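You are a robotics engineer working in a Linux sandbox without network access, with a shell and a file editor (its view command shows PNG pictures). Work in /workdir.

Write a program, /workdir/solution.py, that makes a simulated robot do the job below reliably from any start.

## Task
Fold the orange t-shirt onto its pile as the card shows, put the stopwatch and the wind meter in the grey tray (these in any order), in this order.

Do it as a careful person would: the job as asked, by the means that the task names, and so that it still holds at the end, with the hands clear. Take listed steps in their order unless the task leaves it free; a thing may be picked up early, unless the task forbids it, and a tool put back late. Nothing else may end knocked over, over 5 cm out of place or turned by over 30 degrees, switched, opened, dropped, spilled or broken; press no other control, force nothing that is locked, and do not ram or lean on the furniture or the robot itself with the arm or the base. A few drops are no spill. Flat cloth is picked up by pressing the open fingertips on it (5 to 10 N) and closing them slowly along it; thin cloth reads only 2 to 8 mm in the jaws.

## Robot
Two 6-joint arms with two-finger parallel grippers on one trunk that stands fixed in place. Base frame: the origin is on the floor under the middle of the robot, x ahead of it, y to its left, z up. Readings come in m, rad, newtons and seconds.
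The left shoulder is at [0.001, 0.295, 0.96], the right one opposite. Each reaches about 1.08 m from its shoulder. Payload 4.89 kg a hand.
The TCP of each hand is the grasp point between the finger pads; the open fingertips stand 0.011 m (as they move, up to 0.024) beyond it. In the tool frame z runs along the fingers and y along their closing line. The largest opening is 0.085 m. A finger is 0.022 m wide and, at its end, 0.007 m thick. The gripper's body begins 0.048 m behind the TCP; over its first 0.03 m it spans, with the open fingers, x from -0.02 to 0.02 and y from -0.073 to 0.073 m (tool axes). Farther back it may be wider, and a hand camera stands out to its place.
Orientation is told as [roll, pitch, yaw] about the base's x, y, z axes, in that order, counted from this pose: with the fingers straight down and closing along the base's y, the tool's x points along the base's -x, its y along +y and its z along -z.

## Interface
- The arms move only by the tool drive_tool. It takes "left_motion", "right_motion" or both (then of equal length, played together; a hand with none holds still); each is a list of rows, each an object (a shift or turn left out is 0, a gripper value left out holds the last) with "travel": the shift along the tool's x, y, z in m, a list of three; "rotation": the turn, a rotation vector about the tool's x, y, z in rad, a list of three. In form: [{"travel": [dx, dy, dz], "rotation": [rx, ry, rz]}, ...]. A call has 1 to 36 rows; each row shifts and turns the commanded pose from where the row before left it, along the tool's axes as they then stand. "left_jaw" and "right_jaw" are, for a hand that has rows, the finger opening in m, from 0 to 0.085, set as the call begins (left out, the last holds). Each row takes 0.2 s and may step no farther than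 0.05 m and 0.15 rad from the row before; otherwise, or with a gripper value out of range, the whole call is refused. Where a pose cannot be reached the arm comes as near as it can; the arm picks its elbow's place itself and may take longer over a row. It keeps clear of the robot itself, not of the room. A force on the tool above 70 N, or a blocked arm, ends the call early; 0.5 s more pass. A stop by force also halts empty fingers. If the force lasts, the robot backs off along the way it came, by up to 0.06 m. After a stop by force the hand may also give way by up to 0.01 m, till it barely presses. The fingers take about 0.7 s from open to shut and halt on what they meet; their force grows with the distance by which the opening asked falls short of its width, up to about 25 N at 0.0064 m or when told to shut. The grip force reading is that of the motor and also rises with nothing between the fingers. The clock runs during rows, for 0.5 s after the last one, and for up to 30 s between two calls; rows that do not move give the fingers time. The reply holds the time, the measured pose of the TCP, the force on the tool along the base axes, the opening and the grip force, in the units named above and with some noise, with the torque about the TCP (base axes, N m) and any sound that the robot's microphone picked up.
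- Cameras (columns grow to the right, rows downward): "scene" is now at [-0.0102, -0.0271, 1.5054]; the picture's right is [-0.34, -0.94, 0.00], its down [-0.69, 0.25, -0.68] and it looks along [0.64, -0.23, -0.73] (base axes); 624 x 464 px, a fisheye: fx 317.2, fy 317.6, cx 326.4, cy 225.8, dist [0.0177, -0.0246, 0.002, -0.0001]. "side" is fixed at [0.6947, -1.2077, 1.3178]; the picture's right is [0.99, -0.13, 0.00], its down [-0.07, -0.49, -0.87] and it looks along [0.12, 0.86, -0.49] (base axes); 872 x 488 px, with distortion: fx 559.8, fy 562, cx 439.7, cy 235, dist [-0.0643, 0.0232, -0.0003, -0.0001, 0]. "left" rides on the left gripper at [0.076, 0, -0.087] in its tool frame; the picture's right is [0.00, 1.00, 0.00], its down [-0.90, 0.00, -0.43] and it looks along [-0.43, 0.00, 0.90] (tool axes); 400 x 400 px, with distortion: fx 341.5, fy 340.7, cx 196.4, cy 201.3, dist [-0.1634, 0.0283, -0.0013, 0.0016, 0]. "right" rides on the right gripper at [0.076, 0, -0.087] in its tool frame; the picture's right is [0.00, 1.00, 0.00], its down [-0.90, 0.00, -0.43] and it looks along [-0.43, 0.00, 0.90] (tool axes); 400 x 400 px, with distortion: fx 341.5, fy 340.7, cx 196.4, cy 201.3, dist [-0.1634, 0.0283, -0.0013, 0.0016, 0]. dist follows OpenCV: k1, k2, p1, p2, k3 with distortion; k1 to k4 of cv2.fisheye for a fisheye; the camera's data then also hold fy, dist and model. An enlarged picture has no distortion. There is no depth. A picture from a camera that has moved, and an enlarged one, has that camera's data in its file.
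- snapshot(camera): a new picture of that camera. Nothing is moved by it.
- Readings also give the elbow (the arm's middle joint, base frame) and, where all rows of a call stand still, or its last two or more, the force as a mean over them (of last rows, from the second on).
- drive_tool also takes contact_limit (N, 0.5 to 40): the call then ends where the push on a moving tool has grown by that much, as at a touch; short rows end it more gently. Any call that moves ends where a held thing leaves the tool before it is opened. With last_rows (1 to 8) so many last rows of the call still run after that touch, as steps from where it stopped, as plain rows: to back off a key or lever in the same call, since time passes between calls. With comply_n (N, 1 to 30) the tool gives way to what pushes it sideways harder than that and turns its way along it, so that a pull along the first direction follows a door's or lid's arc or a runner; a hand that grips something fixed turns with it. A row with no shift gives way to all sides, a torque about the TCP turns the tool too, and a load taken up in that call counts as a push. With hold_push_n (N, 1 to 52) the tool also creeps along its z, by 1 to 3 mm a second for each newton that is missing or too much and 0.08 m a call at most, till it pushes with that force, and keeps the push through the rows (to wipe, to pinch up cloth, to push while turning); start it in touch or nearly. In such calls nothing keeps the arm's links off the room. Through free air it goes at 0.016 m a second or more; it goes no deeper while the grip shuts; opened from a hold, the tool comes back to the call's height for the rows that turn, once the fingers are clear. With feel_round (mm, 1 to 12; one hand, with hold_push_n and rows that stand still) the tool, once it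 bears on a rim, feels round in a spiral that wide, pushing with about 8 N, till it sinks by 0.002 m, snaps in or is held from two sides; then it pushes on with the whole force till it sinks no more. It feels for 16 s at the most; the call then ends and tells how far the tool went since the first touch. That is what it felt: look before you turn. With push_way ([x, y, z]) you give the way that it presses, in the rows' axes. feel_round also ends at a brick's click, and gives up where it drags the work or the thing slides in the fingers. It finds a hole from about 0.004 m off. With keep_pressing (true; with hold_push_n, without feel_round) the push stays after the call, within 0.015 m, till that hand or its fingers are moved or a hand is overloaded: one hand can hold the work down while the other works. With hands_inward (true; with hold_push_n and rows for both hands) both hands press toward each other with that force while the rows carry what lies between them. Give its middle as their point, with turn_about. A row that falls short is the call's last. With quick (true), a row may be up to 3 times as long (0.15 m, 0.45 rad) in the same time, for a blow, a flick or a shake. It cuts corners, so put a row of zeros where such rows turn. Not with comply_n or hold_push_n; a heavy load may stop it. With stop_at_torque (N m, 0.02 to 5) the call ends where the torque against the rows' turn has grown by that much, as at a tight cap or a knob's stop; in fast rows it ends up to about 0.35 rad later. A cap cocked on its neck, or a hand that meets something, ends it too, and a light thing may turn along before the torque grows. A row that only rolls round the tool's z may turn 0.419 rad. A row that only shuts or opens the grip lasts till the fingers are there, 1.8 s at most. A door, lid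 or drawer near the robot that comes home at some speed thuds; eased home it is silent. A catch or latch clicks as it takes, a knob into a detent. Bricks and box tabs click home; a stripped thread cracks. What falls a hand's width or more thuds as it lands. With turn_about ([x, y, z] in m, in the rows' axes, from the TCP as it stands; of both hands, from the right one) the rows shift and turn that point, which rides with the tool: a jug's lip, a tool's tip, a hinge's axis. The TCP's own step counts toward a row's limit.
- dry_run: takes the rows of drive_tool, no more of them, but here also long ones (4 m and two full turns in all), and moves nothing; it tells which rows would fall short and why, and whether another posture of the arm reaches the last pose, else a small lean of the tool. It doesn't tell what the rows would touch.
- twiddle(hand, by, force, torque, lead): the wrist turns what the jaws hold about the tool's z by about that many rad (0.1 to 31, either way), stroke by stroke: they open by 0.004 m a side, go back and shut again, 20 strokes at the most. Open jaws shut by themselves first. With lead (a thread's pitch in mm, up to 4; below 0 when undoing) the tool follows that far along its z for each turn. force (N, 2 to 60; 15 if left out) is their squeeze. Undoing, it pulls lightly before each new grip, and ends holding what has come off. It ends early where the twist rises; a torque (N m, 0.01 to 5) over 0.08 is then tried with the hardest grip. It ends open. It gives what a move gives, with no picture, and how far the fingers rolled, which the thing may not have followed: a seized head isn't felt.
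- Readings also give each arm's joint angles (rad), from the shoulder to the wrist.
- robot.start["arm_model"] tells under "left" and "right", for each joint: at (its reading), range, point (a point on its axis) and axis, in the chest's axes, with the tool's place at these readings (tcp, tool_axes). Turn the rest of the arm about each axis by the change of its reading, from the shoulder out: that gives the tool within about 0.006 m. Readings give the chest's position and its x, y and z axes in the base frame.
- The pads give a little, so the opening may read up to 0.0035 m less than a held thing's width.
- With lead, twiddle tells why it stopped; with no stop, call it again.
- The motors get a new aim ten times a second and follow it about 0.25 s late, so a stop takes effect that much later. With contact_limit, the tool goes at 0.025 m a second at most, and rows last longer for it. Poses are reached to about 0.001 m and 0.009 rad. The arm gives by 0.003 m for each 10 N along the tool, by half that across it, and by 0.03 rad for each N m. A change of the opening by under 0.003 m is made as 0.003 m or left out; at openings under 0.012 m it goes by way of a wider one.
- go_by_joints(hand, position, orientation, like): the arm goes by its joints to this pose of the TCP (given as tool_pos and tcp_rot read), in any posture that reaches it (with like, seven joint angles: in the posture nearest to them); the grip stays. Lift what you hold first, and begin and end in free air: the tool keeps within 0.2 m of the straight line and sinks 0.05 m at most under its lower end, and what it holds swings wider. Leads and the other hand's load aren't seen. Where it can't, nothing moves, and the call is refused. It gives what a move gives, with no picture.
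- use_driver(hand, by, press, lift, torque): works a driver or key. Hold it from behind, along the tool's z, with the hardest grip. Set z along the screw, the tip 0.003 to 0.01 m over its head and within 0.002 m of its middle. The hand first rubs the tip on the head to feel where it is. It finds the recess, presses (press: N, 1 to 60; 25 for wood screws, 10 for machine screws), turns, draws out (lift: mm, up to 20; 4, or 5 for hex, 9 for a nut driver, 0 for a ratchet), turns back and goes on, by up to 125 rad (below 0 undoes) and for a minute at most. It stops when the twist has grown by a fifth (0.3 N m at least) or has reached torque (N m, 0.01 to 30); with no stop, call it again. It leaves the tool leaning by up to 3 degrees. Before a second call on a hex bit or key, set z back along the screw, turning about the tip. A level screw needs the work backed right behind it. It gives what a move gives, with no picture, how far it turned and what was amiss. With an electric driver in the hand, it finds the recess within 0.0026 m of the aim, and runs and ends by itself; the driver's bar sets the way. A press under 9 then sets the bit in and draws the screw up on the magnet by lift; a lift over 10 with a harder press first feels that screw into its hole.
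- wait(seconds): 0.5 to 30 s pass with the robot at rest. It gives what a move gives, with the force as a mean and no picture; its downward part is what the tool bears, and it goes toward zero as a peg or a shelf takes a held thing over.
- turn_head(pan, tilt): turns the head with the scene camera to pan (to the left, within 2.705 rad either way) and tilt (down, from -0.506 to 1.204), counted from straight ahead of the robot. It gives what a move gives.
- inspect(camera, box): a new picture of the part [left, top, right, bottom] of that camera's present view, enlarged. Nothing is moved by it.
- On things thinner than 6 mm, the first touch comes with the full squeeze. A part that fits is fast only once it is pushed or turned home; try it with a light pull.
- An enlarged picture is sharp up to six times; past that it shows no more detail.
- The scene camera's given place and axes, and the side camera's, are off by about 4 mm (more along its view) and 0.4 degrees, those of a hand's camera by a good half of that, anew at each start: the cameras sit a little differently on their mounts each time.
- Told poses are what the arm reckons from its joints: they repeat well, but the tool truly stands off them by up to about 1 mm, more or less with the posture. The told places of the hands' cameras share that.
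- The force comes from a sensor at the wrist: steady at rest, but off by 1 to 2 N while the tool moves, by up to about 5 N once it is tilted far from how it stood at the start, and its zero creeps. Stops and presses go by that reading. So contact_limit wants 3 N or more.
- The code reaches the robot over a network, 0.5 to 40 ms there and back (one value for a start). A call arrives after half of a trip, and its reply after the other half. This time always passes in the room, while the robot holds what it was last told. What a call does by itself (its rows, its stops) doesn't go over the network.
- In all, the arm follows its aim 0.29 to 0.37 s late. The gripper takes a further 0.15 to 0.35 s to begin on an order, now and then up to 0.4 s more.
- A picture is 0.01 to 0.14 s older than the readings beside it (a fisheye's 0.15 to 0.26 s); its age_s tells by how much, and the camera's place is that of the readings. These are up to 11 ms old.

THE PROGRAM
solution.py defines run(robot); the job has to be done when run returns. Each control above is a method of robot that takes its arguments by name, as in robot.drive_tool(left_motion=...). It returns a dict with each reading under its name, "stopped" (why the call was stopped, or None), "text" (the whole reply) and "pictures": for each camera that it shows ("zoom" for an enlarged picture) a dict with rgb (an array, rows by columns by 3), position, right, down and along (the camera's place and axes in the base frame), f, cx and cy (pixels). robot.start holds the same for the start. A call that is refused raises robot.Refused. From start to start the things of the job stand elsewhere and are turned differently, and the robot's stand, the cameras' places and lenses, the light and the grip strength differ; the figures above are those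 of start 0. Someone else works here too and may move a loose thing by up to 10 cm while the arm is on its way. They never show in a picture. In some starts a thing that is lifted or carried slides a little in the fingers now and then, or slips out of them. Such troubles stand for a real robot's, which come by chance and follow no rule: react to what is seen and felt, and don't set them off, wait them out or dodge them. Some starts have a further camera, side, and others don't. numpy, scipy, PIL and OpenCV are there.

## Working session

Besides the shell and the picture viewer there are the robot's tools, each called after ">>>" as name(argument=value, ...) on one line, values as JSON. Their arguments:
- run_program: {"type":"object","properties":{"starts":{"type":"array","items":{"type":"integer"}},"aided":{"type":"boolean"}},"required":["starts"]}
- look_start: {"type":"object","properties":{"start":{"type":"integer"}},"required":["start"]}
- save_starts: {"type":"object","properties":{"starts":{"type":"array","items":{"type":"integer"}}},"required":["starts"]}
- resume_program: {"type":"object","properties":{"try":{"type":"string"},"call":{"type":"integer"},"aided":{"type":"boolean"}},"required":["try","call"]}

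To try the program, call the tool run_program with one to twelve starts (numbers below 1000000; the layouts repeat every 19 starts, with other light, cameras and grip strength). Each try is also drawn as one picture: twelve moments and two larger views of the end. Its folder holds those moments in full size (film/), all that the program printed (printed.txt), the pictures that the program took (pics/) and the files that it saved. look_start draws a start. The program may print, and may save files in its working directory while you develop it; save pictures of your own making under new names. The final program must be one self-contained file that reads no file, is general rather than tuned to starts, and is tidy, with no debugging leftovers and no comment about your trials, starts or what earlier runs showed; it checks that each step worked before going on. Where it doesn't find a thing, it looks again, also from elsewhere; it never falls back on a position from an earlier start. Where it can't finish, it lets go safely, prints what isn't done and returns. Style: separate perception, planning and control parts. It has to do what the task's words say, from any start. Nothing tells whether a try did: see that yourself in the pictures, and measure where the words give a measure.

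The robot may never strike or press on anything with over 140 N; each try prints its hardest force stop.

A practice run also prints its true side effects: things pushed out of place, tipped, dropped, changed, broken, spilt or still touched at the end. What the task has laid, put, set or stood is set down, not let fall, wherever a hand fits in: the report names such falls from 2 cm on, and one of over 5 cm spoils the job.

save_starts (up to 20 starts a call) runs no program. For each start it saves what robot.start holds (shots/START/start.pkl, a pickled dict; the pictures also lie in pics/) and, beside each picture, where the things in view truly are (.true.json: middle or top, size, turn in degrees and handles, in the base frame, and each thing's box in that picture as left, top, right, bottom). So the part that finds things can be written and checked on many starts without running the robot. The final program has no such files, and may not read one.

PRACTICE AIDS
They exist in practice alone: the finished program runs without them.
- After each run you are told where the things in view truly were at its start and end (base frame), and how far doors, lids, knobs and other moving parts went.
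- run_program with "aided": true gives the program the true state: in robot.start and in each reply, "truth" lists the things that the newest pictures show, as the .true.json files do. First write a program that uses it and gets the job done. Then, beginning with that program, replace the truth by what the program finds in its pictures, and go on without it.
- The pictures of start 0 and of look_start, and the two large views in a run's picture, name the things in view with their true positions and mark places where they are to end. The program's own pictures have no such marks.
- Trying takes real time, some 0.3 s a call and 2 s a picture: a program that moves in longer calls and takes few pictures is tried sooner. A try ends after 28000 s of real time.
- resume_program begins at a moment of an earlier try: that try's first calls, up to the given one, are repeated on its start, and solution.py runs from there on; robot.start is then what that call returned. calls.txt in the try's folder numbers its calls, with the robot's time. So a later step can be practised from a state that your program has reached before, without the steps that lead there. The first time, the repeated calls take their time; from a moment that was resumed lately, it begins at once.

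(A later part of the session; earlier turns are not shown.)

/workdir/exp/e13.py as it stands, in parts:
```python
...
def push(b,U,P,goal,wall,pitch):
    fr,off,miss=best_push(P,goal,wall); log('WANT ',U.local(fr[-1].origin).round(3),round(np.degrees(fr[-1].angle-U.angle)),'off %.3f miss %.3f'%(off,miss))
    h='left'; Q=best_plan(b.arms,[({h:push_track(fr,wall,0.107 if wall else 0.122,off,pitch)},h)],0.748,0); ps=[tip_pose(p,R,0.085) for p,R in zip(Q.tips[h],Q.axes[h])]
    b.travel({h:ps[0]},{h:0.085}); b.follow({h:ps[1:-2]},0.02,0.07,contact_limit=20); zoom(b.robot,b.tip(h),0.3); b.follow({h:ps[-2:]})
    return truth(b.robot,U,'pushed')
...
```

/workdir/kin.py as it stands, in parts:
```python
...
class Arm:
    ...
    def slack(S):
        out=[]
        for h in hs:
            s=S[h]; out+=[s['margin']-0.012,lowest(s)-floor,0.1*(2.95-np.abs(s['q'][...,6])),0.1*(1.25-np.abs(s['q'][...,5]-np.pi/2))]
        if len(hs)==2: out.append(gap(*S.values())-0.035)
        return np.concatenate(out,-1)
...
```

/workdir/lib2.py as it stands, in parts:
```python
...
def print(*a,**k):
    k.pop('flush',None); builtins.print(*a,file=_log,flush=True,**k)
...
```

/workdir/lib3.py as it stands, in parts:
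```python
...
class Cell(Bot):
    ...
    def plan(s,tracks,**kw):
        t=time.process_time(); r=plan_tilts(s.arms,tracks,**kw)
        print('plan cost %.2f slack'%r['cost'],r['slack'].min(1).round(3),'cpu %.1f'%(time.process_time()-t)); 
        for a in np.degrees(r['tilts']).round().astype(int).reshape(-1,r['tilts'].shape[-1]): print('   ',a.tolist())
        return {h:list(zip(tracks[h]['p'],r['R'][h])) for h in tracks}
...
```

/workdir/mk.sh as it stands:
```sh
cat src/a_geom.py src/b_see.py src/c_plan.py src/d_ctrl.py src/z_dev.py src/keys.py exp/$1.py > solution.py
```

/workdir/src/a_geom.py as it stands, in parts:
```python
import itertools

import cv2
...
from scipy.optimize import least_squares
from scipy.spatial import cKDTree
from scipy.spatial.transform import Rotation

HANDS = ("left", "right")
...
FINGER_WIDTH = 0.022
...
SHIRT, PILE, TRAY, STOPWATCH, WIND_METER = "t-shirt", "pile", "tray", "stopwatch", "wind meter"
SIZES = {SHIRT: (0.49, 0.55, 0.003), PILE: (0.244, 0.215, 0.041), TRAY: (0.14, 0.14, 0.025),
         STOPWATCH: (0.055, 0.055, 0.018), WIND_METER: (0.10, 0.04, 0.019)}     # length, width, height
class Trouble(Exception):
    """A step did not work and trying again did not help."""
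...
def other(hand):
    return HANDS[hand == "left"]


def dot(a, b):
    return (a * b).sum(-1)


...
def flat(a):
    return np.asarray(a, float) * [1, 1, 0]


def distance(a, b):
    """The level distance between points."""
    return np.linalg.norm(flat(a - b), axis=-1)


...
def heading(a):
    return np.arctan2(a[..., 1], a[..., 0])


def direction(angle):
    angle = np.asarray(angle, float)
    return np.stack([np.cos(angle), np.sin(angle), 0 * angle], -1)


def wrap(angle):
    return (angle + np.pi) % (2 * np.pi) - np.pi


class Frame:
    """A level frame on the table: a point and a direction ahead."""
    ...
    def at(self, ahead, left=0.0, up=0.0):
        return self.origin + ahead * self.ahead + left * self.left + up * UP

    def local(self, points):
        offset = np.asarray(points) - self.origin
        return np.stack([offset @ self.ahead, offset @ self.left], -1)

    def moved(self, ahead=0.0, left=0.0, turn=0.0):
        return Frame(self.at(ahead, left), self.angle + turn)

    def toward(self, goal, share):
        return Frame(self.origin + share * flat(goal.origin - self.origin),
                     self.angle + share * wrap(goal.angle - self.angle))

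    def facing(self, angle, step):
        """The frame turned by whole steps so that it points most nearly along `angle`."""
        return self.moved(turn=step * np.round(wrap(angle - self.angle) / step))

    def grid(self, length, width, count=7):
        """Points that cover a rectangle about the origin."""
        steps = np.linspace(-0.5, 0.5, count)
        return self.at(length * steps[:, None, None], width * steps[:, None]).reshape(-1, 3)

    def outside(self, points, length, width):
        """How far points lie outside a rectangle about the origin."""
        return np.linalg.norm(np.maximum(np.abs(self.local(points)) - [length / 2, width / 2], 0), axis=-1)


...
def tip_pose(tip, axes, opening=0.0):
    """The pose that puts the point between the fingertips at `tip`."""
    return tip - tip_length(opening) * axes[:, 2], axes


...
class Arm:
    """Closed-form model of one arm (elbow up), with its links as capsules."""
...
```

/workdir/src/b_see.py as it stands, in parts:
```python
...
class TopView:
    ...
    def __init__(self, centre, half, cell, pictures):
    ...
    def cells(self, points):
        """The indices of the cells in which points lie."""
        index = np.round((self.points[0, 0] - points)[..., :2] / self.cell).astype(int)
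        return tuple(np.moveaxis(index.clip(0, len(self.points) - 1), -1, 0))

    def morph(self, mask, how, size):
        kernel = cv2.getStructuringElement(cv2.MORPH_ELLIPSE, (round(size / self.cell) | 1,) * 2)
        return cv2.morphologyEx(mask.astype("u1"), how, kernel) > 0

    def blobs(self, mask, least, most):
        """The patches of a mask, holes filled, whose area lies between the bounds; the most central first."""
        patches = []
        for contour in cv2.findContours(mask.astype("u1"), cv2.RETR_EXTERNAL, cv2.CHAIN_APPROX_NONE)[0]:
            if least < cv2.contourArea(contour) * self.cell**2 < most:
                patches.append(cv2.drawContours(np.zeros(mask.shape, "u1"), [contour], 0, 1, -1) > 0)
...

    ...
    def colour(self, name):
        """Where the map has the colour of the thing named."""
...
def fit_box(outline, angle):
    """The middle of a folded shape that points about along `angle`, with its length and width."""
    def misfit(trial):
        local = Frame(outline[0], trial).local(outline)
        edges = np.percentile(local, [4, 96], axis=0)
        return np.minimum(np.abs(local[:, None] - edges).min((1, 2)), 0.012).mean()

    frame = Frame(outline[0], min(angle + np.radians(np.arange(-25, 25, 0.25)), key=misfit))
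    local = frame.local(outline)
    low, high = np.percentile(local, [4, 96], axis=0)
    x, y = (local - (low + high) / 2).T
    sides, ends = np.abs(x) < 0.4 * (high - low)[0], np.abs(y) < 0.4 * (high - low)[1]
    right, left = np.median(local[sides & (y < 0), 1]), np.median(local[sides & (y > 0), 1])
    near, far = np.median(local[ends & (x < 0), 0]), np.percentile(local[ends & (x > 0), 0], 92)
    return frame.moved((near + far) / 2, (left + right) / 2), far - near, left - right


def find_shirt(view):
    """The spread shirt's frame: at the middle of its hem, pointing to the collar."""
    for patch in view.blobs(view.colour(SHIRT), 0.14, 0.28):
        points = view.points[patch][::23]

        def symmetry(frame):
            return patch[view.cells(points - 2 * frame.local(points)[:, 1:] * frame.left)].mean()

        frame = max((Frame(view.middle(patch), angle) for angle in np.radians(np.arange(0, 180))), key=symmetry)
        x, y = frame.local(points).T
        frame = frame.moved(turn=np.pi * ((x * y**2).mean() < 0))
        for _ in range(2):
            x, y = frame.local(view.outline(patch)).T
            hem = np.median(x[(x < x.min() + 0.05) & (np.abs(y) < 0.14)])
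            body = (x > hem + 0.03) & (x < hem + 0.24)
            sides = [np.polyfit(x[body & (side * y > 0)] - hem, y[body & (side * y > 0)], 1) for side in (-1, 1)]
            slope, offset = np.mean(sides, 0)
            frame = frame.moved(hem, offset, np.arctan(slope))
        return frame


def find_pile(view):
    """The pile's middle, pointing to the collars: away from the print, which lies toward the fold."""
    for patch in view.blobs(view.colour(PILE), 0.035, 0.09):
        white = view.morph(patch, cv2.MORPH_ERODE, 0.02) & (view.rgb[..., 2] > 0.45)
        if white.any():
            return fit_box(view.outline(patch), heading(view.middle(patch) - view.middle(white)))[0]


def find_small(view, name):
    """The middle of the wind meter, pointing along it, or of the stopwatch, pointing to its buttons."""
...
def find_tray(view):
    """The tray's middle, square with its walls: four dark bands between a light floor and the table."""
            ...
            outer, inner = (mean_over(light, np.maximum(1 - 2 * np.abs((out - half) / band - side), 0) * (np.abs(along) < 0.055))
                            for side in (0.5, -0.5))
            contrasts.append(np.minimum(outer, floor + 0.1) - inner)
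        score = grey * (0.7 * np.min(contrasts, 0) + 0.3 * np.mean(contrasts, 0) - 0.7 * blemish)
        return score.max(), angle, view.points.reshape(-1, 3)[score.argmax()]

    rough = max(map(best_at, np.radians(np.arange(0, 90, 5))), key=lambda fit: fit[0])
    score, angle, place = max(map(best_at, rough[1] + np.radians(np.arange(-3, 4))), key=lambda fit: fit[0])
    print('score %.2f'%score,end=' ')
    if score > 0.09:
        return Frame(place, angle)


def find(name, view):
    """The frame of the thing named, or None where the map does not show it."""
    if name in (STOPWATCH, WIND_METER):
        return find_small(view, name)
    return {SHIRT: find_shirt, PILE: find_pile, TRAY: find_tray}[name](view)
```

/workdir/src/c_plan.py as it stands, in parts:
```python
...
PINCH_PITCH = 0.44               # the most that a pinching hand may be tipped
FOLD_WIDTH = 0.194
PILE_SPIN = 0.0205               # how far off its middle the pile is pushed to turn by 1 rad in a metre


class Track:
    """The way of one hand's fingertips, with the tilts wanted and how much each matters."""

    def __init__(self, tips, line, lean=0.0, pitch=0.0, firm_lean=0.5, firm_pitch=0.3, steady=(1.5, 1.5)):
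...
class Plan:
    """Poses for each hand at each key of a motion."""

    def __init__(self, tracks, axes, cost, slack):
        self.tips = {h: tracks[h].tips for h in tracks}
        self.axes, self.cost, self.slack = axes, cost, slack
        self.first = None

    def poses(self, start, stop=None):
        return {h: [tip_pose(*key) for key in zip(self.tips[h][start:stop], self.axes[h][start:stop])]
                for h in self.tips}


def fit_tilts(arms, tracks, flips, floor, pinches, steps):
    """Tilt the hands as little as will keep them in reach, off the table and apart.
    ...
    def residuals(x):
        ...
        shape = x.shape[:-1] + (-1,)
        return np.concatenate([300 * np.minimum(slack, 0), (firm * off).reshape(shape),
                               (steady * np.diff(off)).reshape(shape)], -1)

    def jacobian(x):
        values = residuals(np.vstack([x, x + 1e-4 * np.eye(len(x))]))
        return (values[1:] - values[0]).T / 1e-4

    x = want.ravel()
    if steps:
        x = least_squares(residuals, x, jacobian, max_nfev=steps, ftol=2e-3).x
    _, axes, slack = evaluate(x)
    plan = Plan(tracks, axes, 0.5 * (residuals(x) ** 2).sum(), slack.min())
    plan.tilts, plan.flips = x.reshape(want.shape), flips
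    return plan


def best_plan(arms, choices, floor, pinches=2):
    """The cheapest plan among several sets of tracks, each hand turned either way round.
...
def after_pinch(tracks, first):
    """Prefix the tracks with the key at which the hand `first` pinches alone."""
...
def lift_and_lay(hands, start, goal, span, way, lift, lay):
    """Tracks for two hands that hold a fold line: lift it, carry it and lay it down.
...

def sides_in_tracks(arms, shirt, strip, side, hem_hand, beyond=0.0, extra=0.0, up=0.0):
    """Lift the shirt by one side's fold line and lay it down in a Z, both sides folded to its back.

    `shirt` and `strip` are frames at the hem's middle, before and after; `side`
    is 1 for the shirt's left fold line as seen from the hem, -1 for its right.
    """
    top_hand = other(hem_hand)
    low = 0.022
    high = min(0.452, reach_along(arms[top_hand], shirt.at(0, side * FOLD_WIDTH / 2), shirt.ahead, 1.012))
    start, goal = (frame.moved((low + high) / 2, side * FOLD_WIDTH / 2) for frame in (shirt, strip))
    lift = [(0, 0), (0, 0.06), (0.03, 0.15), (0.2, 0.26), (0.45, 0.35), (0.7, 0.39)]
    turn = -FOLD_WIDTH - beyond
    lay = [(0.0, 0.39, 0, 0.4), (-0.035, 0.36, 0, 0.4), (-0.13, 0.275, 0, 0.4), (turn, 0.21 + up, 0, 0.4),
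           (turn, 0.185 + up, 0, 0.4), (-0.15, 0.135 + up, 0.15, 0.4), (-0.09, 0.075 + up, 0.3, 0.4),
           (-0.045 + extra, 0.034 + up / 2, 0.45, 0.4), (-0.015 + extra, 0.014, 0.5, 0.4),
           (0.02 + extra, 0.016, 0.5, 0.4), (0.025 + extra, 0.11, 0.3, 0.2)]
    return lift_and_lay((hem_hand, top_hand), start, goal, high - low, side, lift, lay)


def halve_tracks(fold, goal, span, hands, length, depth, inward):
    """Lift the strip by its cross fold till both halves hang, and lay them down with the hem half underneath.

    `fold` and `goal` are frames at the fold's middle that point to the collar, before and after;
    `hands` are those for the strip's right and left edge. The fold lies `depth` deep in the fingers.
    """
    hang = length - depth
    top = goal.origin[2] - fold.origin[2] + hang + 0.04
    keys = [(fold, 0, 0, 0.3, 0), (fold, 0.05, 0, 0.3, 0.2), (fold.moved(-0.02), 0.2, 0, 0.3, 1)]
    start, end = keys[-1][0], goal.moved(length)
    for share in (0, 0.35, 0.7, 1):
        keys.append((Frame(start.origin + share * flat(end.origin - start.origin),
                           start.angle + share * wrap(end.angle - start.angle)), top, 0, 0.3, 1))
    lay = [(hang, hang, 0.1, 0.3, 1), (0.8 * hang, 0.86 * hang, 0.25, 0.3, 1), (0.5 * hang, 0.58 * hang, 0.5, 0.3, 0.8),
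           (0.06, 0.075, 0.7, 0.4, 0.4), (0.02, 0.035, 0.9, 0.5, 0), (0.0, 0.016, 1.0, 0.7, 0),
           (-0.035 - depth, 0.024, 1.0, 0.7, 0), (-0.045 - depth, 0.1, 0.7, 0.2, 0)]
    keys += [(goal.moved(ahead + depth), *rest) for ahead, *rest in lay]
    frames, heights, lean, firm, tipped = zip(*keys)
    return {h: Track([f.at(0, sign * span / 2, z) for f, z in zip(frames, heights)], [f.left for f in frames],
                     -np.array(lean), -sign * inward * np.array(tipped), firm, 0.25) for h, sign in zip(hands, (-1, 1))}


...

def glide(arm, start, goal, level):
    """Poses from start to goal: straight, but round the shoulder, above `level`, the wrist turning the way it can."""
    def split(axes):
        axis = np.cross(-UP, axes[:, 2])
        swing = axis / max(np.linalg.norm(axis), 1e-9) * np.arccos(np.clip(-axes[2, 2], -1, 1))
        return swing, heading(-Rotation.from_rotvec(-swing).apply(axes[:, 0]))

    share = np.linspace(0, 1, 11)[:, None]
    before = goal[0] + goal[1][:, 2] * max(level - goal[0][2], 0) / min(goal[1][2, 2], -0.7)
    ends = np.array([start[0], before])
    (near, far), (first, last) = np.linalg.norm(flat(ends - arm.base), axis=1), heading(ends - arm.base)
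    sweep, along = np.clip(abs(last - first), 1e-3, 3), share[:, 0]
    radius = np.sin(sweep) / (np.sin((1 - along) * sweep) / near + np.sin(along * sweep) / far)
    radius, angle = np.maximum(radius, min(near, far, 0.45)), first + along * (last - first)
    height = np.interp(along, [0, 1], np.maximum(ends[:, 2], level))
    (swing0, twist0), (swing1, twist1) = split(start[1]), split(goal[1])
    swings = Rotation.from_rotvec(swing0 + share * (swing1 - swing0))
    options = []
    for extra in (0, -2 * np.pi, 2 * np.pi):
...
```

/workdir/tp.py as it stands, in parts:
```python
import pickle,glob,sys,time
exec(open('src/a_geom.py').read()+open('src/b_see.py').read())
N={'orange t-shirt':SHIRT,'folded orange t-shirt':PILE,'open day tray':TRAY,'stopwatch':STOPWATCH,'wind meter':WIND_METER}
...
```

```bash
cd /workdir && python3 - <<'E'
s=open('src/b_see.py').read()
s=s.replace("    print('score %.2f'%score,end=' ')\n    if score > 0.09:","    if score > 0.11 - 12 * view.cell:")
a=s.index('def find(name')
s=s[:a]+'''def find(name, view):
    """The frame of the thing named, or None where the map does not show it."""
    if name in (STOPWATCH, WIND_METER):
        return find_small(view, name)
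    return {SHIRT: find_shirt, PILE: find_pile, TRAY: find_tray}[name](view)


def glimpse(name, view):
    """Where the thing named may be, though the map shows it only roughly or in part."""
    if name == TRAY:
        frame = find_tray(view)
        return frame and frame.origin
    length, width, _ = SIZES[name]
    mask = view.colour(name) if name in (SHIRT, PILE) else view.morph(view.colour(name), cv2.MORPH_CLOSE, 0.024)
    for patch in view.blobs(mask, 0.33 * length * width, 1.8 * length * width):
        return view.middle(patch)


def measure_fold(view, angle):
    """The middle, length and width of the folded cloth in view, and how far any of it sticks out at the sides."""
    for patch in view.blobs(view.colour(SHIRT), 0.035, 0.3):
        outline = view.outline(patch)
        frame, length, width = fit_box(outline, angle)
        return frame, length, width, np.abs(frame.local(outline)[:, 1]).max() - width / 2
    raise Trouble("the shirt is not where it was laid")


def place_in_hand(view, name, grip):
    """How far along the grip's line the middle of the thing in the fingers lies."""
    along, across = grip.local(view.points[view.colour(name)]).T
    along = along[(np.abs(across) < 0.013) & (np.abs(along) < SIZES[name][0] / 2 + 0.03)]
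    if len(along) and abs(np.ptp(along) - SIZES[name][0]) < 0.012:
        return (along.min() + along.max()) / 2
    return 0.0
'''
s=s.replace('''    local = frame.local(outline)
    low, high = np.percentile(local, [4, 96], axis=0)
    x, y = (local - (low + high) / 2).T
    sides, ends = np.abs(x) < 0.4 * (high - low)[0], np.abs(y) < 0.4 * (high - low)[1]
''','''    local = frame.local(outline)
    low, high = np.percentile(local, [4, 96], axis=0)
    x, y = (local - (low + high) / 2).T
    sides, ends = np.abs(x) < 0.4 * (high - low)[0], np.abs(y) < 0.4 * (high - low)[1]
''')
s=s.replace('''            sides = [np.polyfit(x[body & (side * y > 0)] - hem, y[body & (side * y > 0)], 1) for side in (-1, 1)]
            slope, offset = np.mean(sides, 0)
''','''            sides = [body & (side * y > 0.1) for side in (-1, 1)]
            if min(side.sum() for side in sides) < 20:
                return None
            slope, offset = np.mean([np.polyfit(x[side] - hem, y[side], 1) for side in sides], 0)
''')
s=s.replace('''        if white.any():
            return fit_box(view.outline(patch), heading(view.middle(patch) - view.middle(white)))[0]
''','''        outline = view.outline(patch)
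        if white.any() and len(outline) * view.cell > 0.55:
            return fit_box(outline, heading(view.middle(patch) - view.middle(white)))[0]
''')
open('src/b_see.py','w').write(s)

s=open('src/c_plan.py').read()
a=s.index('def halve_tracks'); b=s.index('def glide(')
mid='''def halve_tracks(strip, pile, edges, span, depth):
    """Lift the strip by its cross fold till both halves hang, and lay them on the pile, the hem half underneath.

    `strip` is a frame at the strip's middle; `edges` are the hands for its
    right and left edge. The fold lies `depth` deep in the fingers.
    """
    fold, goal = strip.moved(CROSS_FOLD), Frame(pile.at(-0.119, 0, SIZES[PILE][2]), pile.angle)
    hang = TOP_HALF - depth
    top = SIZES[PILE][2] + hang + 0.04
    keys = [(fold, 0, 0, 0.3), (fold, 0.05, 0, 0.3), (fold.moved(-0.02), 0.2, 0, 0.3)]
    keys += [(fold.moved(-0.02).toward(goal.moved(TOP_HALF), share), top, 0, 0.3) for share in (0, 0.35, 0.7, 1)]
    lay = [(hang, hang, 0.1, 0.3), (0.8 * hang, 0.86 * hang, 0.25, 0.3), (0.5 * hang, 0.58 * hang, 0.5, 0.3),
           (0.06, 0.075, 0.7, 0.4), (0.02, 0.035, 0.9, 0.5), (0.0, 0.016, 1.0, 0.7),
           (-0.035 - depth, 0.024, 1.0, 0.7), (-0.045 - depth, 0.1, 0.7, 0.2)]
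    keys += [(goal.moved(ahead + depth), *rest) for ahead, *rest in lay]
    frames, heights, lean, firm = zip(*keys)
    return {h: Track([f.at(0, sign * span / 2, z) for f, z in zip(frames, heights)], [f.left for f in frames],
                     -np.array(lean), 0, firm, 0.25) for h, sign in zip(edges, (-1, 1))}


def plan_sides_in(arms, shirt, strip, side, hem_hand):
    tracks = sides_in_tracks(arms, shirt, strip, side, hem_hand)
    return best_plan(arms, [after_pinch(tracks, hem_hand)], shirt.origin[2] + 0.01)


def plan_halving(arms, strip, width, pile, edges):
    tracks = halve_tracks(strip, pile, edges, width - 2 * CROSS_INSET, (CROSS_OPENING - SIDE_OPENING) / 2)
    return best_plan(arms, [after_pinch(tracks, first) for first in HANDS], strip.origin[2] + 0.015)


def strain(arm, points, limit):
    """How awkward points are for an arm: 0 well within its reach, 1 at the inner or at the outer `limit`."""
    far = distance(np.array(points), arm.base)
    return max(0, (far.max() - limit) / 0.07 + 1, (0.42 - far.min()) / 0.07)


def handiest(arms, points):
    """The hand for which the points are least awkward."""
    return min(HANDS, key=lambda h: strain(arms[h], points, 0.7) + 5 * strain(arms[h], points, 1.0))


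def slide_way(start, goal):
    """The frames through which the pile is slid: straight out of its place first, and only then turning."""
    out = start.moved(np.clip(start.local(goal.origin)[0] / 2, -0.09, 0))
    return [start] + [out.toward(goal, share) for share in np.linspace(0, 1, 7)]


Layout = collections.namedtuple("Layout", "strip side hem_hand pile edges")


def layouts(arms, shirt, home, room):
    """Places for the strip and for the pile at which both hands can work on them, the easiest first.

    `room` tells what share of some points lies on free table.
    """
    length, strips, piles = SIZES[SHIRT][0], [], []
    turns = np.radians([0, 30, -30, 45, -45, 60, -60, 75, -75, 90, -90])
    for turn, ahead, left in itertools.product(turns, np.arange(0, 0.13, 0.015), np.arange(-0.42, 0.43, 0.035)):
        strip = shirt.moved(ahead, left, turn)
        if room(strip.moved(length / 2).grid(length, FOLD_WIDTH)) < 1:
            continue
        for side, hem, edges in itertools.product((1, -1), HANDS, (HANDS, HANDS[::-1])):
            across = side * np.array([[FOLD_WIDTH / 2], [-FOLD_WIDTH / 2 - Z_OVERRUN]])
            strains = [strain(arms[h], shirt.at(place, across[:1]), 1.03) for h, place in ((hem, 0.022), (other(hem), 0.43))]
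            if max(strains) < 1:
                strains += [strain(arms[h], strip.at(place, across), 1.09) for h, place in ((hem, 0.022), (other(hem), 0.44))]
                strains += [strain(arms[h], [strip.at(0.23, y)], 1.01) for h, y in zip(edges, (-0.05, 0.05))]
                if max(strains) < 1:
                    cost = np.square(strains).sum() + abs(turn) + 2 * abs(left) + 5 * ahead
                    strips.append((cost, strip, side, hem, edges))
    for turn, ahead, left in itertools.product(turns, np.arange(0, 0.33, 0.015), np.arange(-0.39, 0.4, 0.03)):
        pile = home.moved(-ahead, left, turn)
        for edges in (HANDS, HANDS[::-1]):
            strains = [strain(arms[h], pile.at(np.array([[-0.1], [0.136]]), y), 1.095) for h, y in zip(edges, (-0.05, 0.05))]
            if max(strains) < 1 and room(pile.grid(0.17, 0.15)) == 1:
                cost = 2 * np.square(strains).sum() + 2 * abs(turn) + 4 * abs(left) + ahead
                piles.append((cost + 10 * (1 - room(pile.grid(*SIZES[PILE][:2]))), pile, edges))
    strips, piles = (sorted(options, key=lambda option: option[0])[:600] for options in (strips, piles))
    swept = [np.vstack([f.grid(*SIZES[PILE][:2]) for f in slide_way(home, pile)[::2] + [pile]]) for _, pile, _ in piles]
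    pairs = [(a[0] + b[0], i, j) for i, a in enumerate(strips) for j, b in enumerate(piles) if a[4] == b[2]]
    for _, i, j in sorted(pairs):
        (_, strip, side, hem, edges), pile = strips[i], piles[j][1]
        if strip.moved(length / 2).outside(swept[j], length, FOLD_WIDTH).min() > 0.04:
            yield Layout(strip, side, hem, pile, edges)


def choose_layout(arms, shirt, home, room):
    """The easiest layout for which both folds can be planned in full."""
    sides, halves = {}, {}
    for layout in layouts(arms, shirt, home, room):
        key = layout[:3]
        if key not in sides:
            sides[key] = plan_sides_in(arms, shirt, *key).easy
        if sides[key] and halves.get(layout[3:], True):
            middle = layout.strip.moved(SIZES[SHIRT][0] / 2)
            halves[layout[3:]] = plan_halving(arms, middle, FOLD_WIDTH, layout.pile, layout.edges).easy
            if halves[layout[3:]]:
                return layout
        if len(sides) + len(halves) > 40:
            break
    raise Trouble("there is no place where both hands can fold the shirt")


def parking_place(view, free, passable, start, radius, arm):
    """The nearest place in easy reach with `radius` of free table round it and a straight way to it."""
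    space, way = (cv2.distanceTransform(mask.astype("u1"), cv2.DIST_L2, 5) * view.cell for mask in (free, passable))
    spots = view.points[(space > radius) & (np.abs(distance(view.points, arm.base) - 0.65) < 0.21)]
    spots = spots[np.argsort(distance(spots, start.origin))]
    lines = start.origin + (spots - start.origin)[:, None] * np.linspace(0, 1, 30)[:, None]
    clear = way[view.cells(lines)].min(-1) > min(radius, way[view.cells(start.origin)]) - 0.02
    if clear.any():
        return Frame([*spots[clear][0][:2], start.origin[2]], start.angle)


def pushed(wall, offset, length):
    """Shift (ahead, left) and turn of the pile in its own frame when it is pushed by `length`.

    The push goes at the angle `wall` from its ahead, and `offset` to the left of its middle.
    """
    turn = -length * offset / PILE_SPIN
    chord = length * np.sinc(turn / 2 / np.pi)
    return chord * np.cos(wall + turn / 2), chord * np.sin(wall + turn / 2), turn


def pushes(pile, goal):
    """The best push against the rear wall and each side: what it gains, its wall, its offset and the pile's way."""
    def amiss(ahead, left, turn):
        x, y = np.moveaxis(goal.local(pile.at(ahead[..., None], left[..., None])), -1, 0)
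        return np.sqrt(0.5 * x**2 + y**2 + (0.35 * wrap(pile.angle + turn - goal.angle)) ** 2) + 3 * np.maximum(x, 0)

    offset, length = (a.ravel() for a in np.meshgrid(np.linspace(-0.07, 0.07, 57), np.arange(0, 0.36, 0.002)))
    found = []
    for wall in (0, np.pi / 2, -np.pi / 2):
        misses = amiss(*pushed(wall, offset, length))
        best = misses.argmin()
        way = [pile.moved(*pushed(wall, offset[best], step)) for step in np.linspace(0, length[best], 6)]
        found.append((misses[0] - misses[best], wall, offset[best], way))
    return sorted(found, key=lambda push: -push[0])


def plan_push(arms, hand, wall, offset, way):
    """The narrow sides of the open fingers come down behind a wall of the pile and push it along its way."""
    frames = [f.moved(turn=wall) for f in way]
    back, aside, low = -(SIZES[PILE][wall != 0] + FINGER_WIDTH) / 2, np.clip(offset, -0.045, 0.045), 0.0055
    tips = [frames[0].at(back - 0.025, aside, height) for height in (0.03, low)] + [f.at(back, aside, low) for f in frames]
    tips += [frames[-1].at(back - 0.02, aside, low + 0.005), frames[-1].at(back - 0.025, aside, 0.1)]
    track = Track(tips, [f.ahead for f in frames[:1] * 2 + frames + frames[-1:] * 2], 0, 0.22, 30, 3)
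    return fit_tilts(arms, {hand: track}, {hand: 1}, way[0].origin[2] + 0.008, 0, 40)


def plan_slide(arms, hand, way):
    """The open fingertips press on the middle of the pile and take it along its way."""
    tips = [f.at(0, 0, SIZES[PILE][2]) for f in way]
    choices = [({hand: Track(tips, direction([f.angle + turn for f in way]), 0, 0, 30, 0.4)}, hand) for turn in (0, np.pi / 2)]
    return best_plan(arms, choices, way[0].origin[2] + 0.01, len(way))


def plan_carry(arms, hand, grips):
    """The cheapest of several grips, each a frame at the start and one at the goal; the hand's tilt stays as it is."""
    choices = []
    for start, goal in grips:
        way = [start.toward(goal, share) for share in np.linspace(0, 1, 2 + int(distance(start.origin, goal.origin) / 0.05))]
        choices.append(({hand: Track([f.origin for f in way], [f.ahead for f in way], 0, 0, 1.0, 0.4, (30, 30))}, hand))
    return best_plan(arms, choices, grips[0][0].origin[2], 0)


def tray_grips(start, goal, pile):
    """Grips on the tray's walls, leaving out those near the pile."""
    pairs = [[f.moved(turn=turn).moved(0, SIZES[TRAY][0] / 2 - 0.002) for f in (start, goal.facing(start.angle, np.pi / 2))]
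             for turn in np.arange(4) * np.pi / 2]
    pairs.sort(key=lambda pair: -min(pile.outside(f.origin, *SIZES[PILE][:2]) for f in pair))
    return pairs[:3]


def small_grips(name, start, goal):
    """Grips across the wind meter, or across the stopwatch beside its buttons."""
    grips = [start.moved(turn=turn) for turn in ((0,) if name == WIND_METER else (0, 0.35, -0.35))]
    return [(grip, goal.facing(grip.angle, np.pi)) for grip in grips]


def tray_places(tray, pile, toward):
    """Grip frames for the two things side by side in the tray, the wind meter on the side away from `toward`."""
    tray = tray.facing(heading(pile.origin - tray.origin), np.pi / 2)
    side = np.sign(tray.local(toward)[1])
    return {WIND_METER: tray.moved(0, -0.028 * side), STOPWATCH: tray.moved(0, 0.029 * side, np.pi / 2)}


'''
s=s[:a]+mid+s[b:]
s=s.replace('''FOLD_WIDTH = 0.194
''','''FOLD_WIDTH = 0.194
Z_OVERRUN = 0.025                # how far past the far fold line the hands go when they lay the Z
CROSS_FOLD = -0.015              # the cross fold's place, from the strip's middle toward the collar
TOP_HALF = 0.255                 # from the cross fold to the collar
CROSS_INSET = 0.045              # the cross fold is pinched this far in from the edges, to take the flaps along
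SIDE_OPENING, CROSS_OPENING = 0.036, 0.06
''').replace("PILE_SPIN = 0.0205 ","PILE_SPIN = 0.022  ")
s=s.replace("def sides_in_tracks(arms, shirt, strip, side, hem_hand, beyond=0.0, extra=0.0, up=0.0):","def sides_in_tracks(arms, shirt, strip, side, hem_hand):")
a=s.index("    turn = -FOLD_WIDTH - beyond"); b=s.index("    return lift_and_lay((hem_hand")
s=s[:a]+'''    turn = -FOLD_WIDTH - Z_OVERRUN
    lay = [(0.0, 0.39, 0, 0.4), (-0.035, 0.36, 0, 0.4), (-0.13, 0.275, 0, 0.4), (turn, 0.222, 0, 0.4),
           (turn, 0.197, 0, 0.4), (-0.15, 0.147, 0.15, 0.4), (-0.09, 0.087, 0.3, 0.4), (-0.04, 0.04, 0.45, 0.4),
           (-0.01, 0.014, 0.5, 0.4), (0.025, 0.016, 0.5, 0.4), (0.03, 0.11, 0.3, 0.2)]
'''+s[b:]
s=s.replace('''        self.axes, self.cost, self.slack = axes, cost, slack
        self.first = None

    def poses(self, start, stop=None):
        return {h: [tip_pose(*key) for key in zip(self.tips[h][start:stop], self.axes[h][start:stop])]
                for h in self.tips}
''','''        self.axes, self.flips, self.cost, self.slack = axes, flips, cost, slack
        self.easy = slack > -0.002 and cost < 4
        self.first = None

    def poses(self, start, stop=None, opening=0.0):
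        return {h: [tip_pose(*key, opening) for key in zip(self.tips[h][start:stop], self.axes[h][start:stop])]
                for h in self.tips}
''').replace("def __init__(self, tracks, axes, cost, slack):","def __init__(self, tracks, axes, flips, cost, slack):")
s=s.replace('''    plan = Plan(tracks, axes, 0.5 * (residuals(x) ** 2).sum(), slack.min())
    plan.tilts, plan.flips = x.reshape(want.shape), flips
    return plan
''','''    return Plan(tracks, axes, flips, 0.5 * (residuals(x) ** 2).sum(), slack.min())
''').replace('''    x = want.ravel()
    if steps:
        x = least_squares(residuals, x, jacobian, max_nfev=steps, ftol=2e-3).x
''','''    x = least_squares(residuals, want.ravel(), jacobian, max_nfev=steps, ftol=2e-3).x
''')
s=s.replace("np.linalg.norm(flat(ends - arm.base), axis=1)","distance(ends, arm.base)")
open('src/c_plan.py','w').write(s)
s=open('src/a_geom.py').read()
s=s.replace("import itertools\n","import collections\nimport itertools\n").replace("from scipy.spatial import cKDTree\n","")
open('src/a_geom.py','w').write(s)
E
cat > /tmp/lay.py <<'E'
import os; os.environ['OMP_NUM_THREADS']=os.environ['OPENBLAS_NUM_THREADS']='1'
import pickle,sys,numpy as np,json,glob,time
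exec(open('src/a_geom.py').read()+open('src/c_plan.py').read())
def load(k):
    s=pickle.load(open(f'shots/{k}/start.pkl','rb')); T=json.load(open(glob.glob(f'shots/{k}/pics/*scene*.true.json')[0]))['things']
    t=[t for t in T if t['name']=='orange t-shirt'][0]; c=np.array(t['own_corners']); hem=(c[0]+c[1])/2; hem[2]=0.74
    return {h:Arm(s['arm_model'][h],np.array(s['chest position'])) for h in HANDS},Frame(hem,heading(np.array(t['neck'])-hem))
if __name__=='__main__':
  for k in sys.argv[1:]:
    arms,S=load(k); U=S.moved(-0.609); home=U.moved(0.97,0.408,0.017)
    def room(p): u,v=U.local(p).T; return np.mean((u>0.595)&(u<1.13)&(v>-0.58)&((v<0.55)|(u<0.87)))
    f=lambda F:[*U.local(F.origin).round(3).tolist(),round(np.degrees(wrap(F.angle-U.angle)))]
    t=time.time(); L=choose_layout(arms,S,home,room); a=plan_sides_in(arms,S,*L[:3]); b=plan_halving(arms,L.strip.moved(0.245),0.194,L.pile,L.edges)
    print(k,f(L.strip),L.side,L.hem_hand,f(L.pile),L.edges,'cost %.2f %.2f t %.0f'%(a.cost,b.cost,time.time()-t)); P=L.pile
    for g in [home.moved(-0.05)]*3+[home]*2:
        gain,wall,off,way=pushes(P,g)[0]
        if gain>0.003: Q=plan_push(arms,'left',wall,off,way); P=way[-1]; print('   push %.3f'%gain,round(wall,1),round(off,3),f(P),'cost %.2f slack %.3f pitch %.2f'%(Q.cost,Q.slack,min(dot(Q.axes['left'][2+i][:,2],w.moved(turn=wall).ahead) for i,w in enumerate(way))))
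E
python3 /tmp/lay.py 0 4 6 & python3 /tmp/lay.py 8 13; wait
```

```text
0 [0.609, 0.035, 0] -1 left [0.79, 0.405, 1] ('right', 'left') cost 0.65 0.32 t 20
   push 0.092 0 0.0 [0.92, 0.407, 1] cost 0.00 slack 0.066 pitch 0.22
   push 0.035 0 0.0 [0.97, 0.408, 1] cost 0.00 slack 0.066 pitch 0.22
4 [0.609, 0.07, 0] -1 left [0.82, 0.405, 1] ('right', 'left') cost 1.39 0.33 t 18
   push 0.071 0 0.0 [0.92, 0.407, 1] cost 0.00 slack 0.066 pitch 0.22
   push 0.035 0 0.0 [0.97, 0.408, 1] cost 0.00 slack 0.066 pitch 0.22
6 [0.609, 0.14, 0] 1 left [0.85, 0.406, 1] ('right', 'left') cost 0.52 0.38 t 18
   push 0.049 0 0.0 [0.92, 0.407, 1] cost 0.00 slack 0.066 pitch 0.22
   push 0.035 0 0.0 [0.97, 0.408, 1] cost 0.00 slack 0.066 pitch 0.22Traceback (most recent call last):
  File "/tmp/lay.py", line 13, in <module>
    t=time.time(); L=choose_layout(arms,S,home,room); a=plan_sides_in(arms,S,*L[:3]); b=plan_halving(arms,L.strip.moved(0.245),0.194,L.pile,L.edges)
                     ~~~~~~~~~~~~~^^^^^^^^^^^^^^^^^^
  File "<string>", line 467, in choose_layout
Trouble: there is no place where both hands can fold the shirt
```

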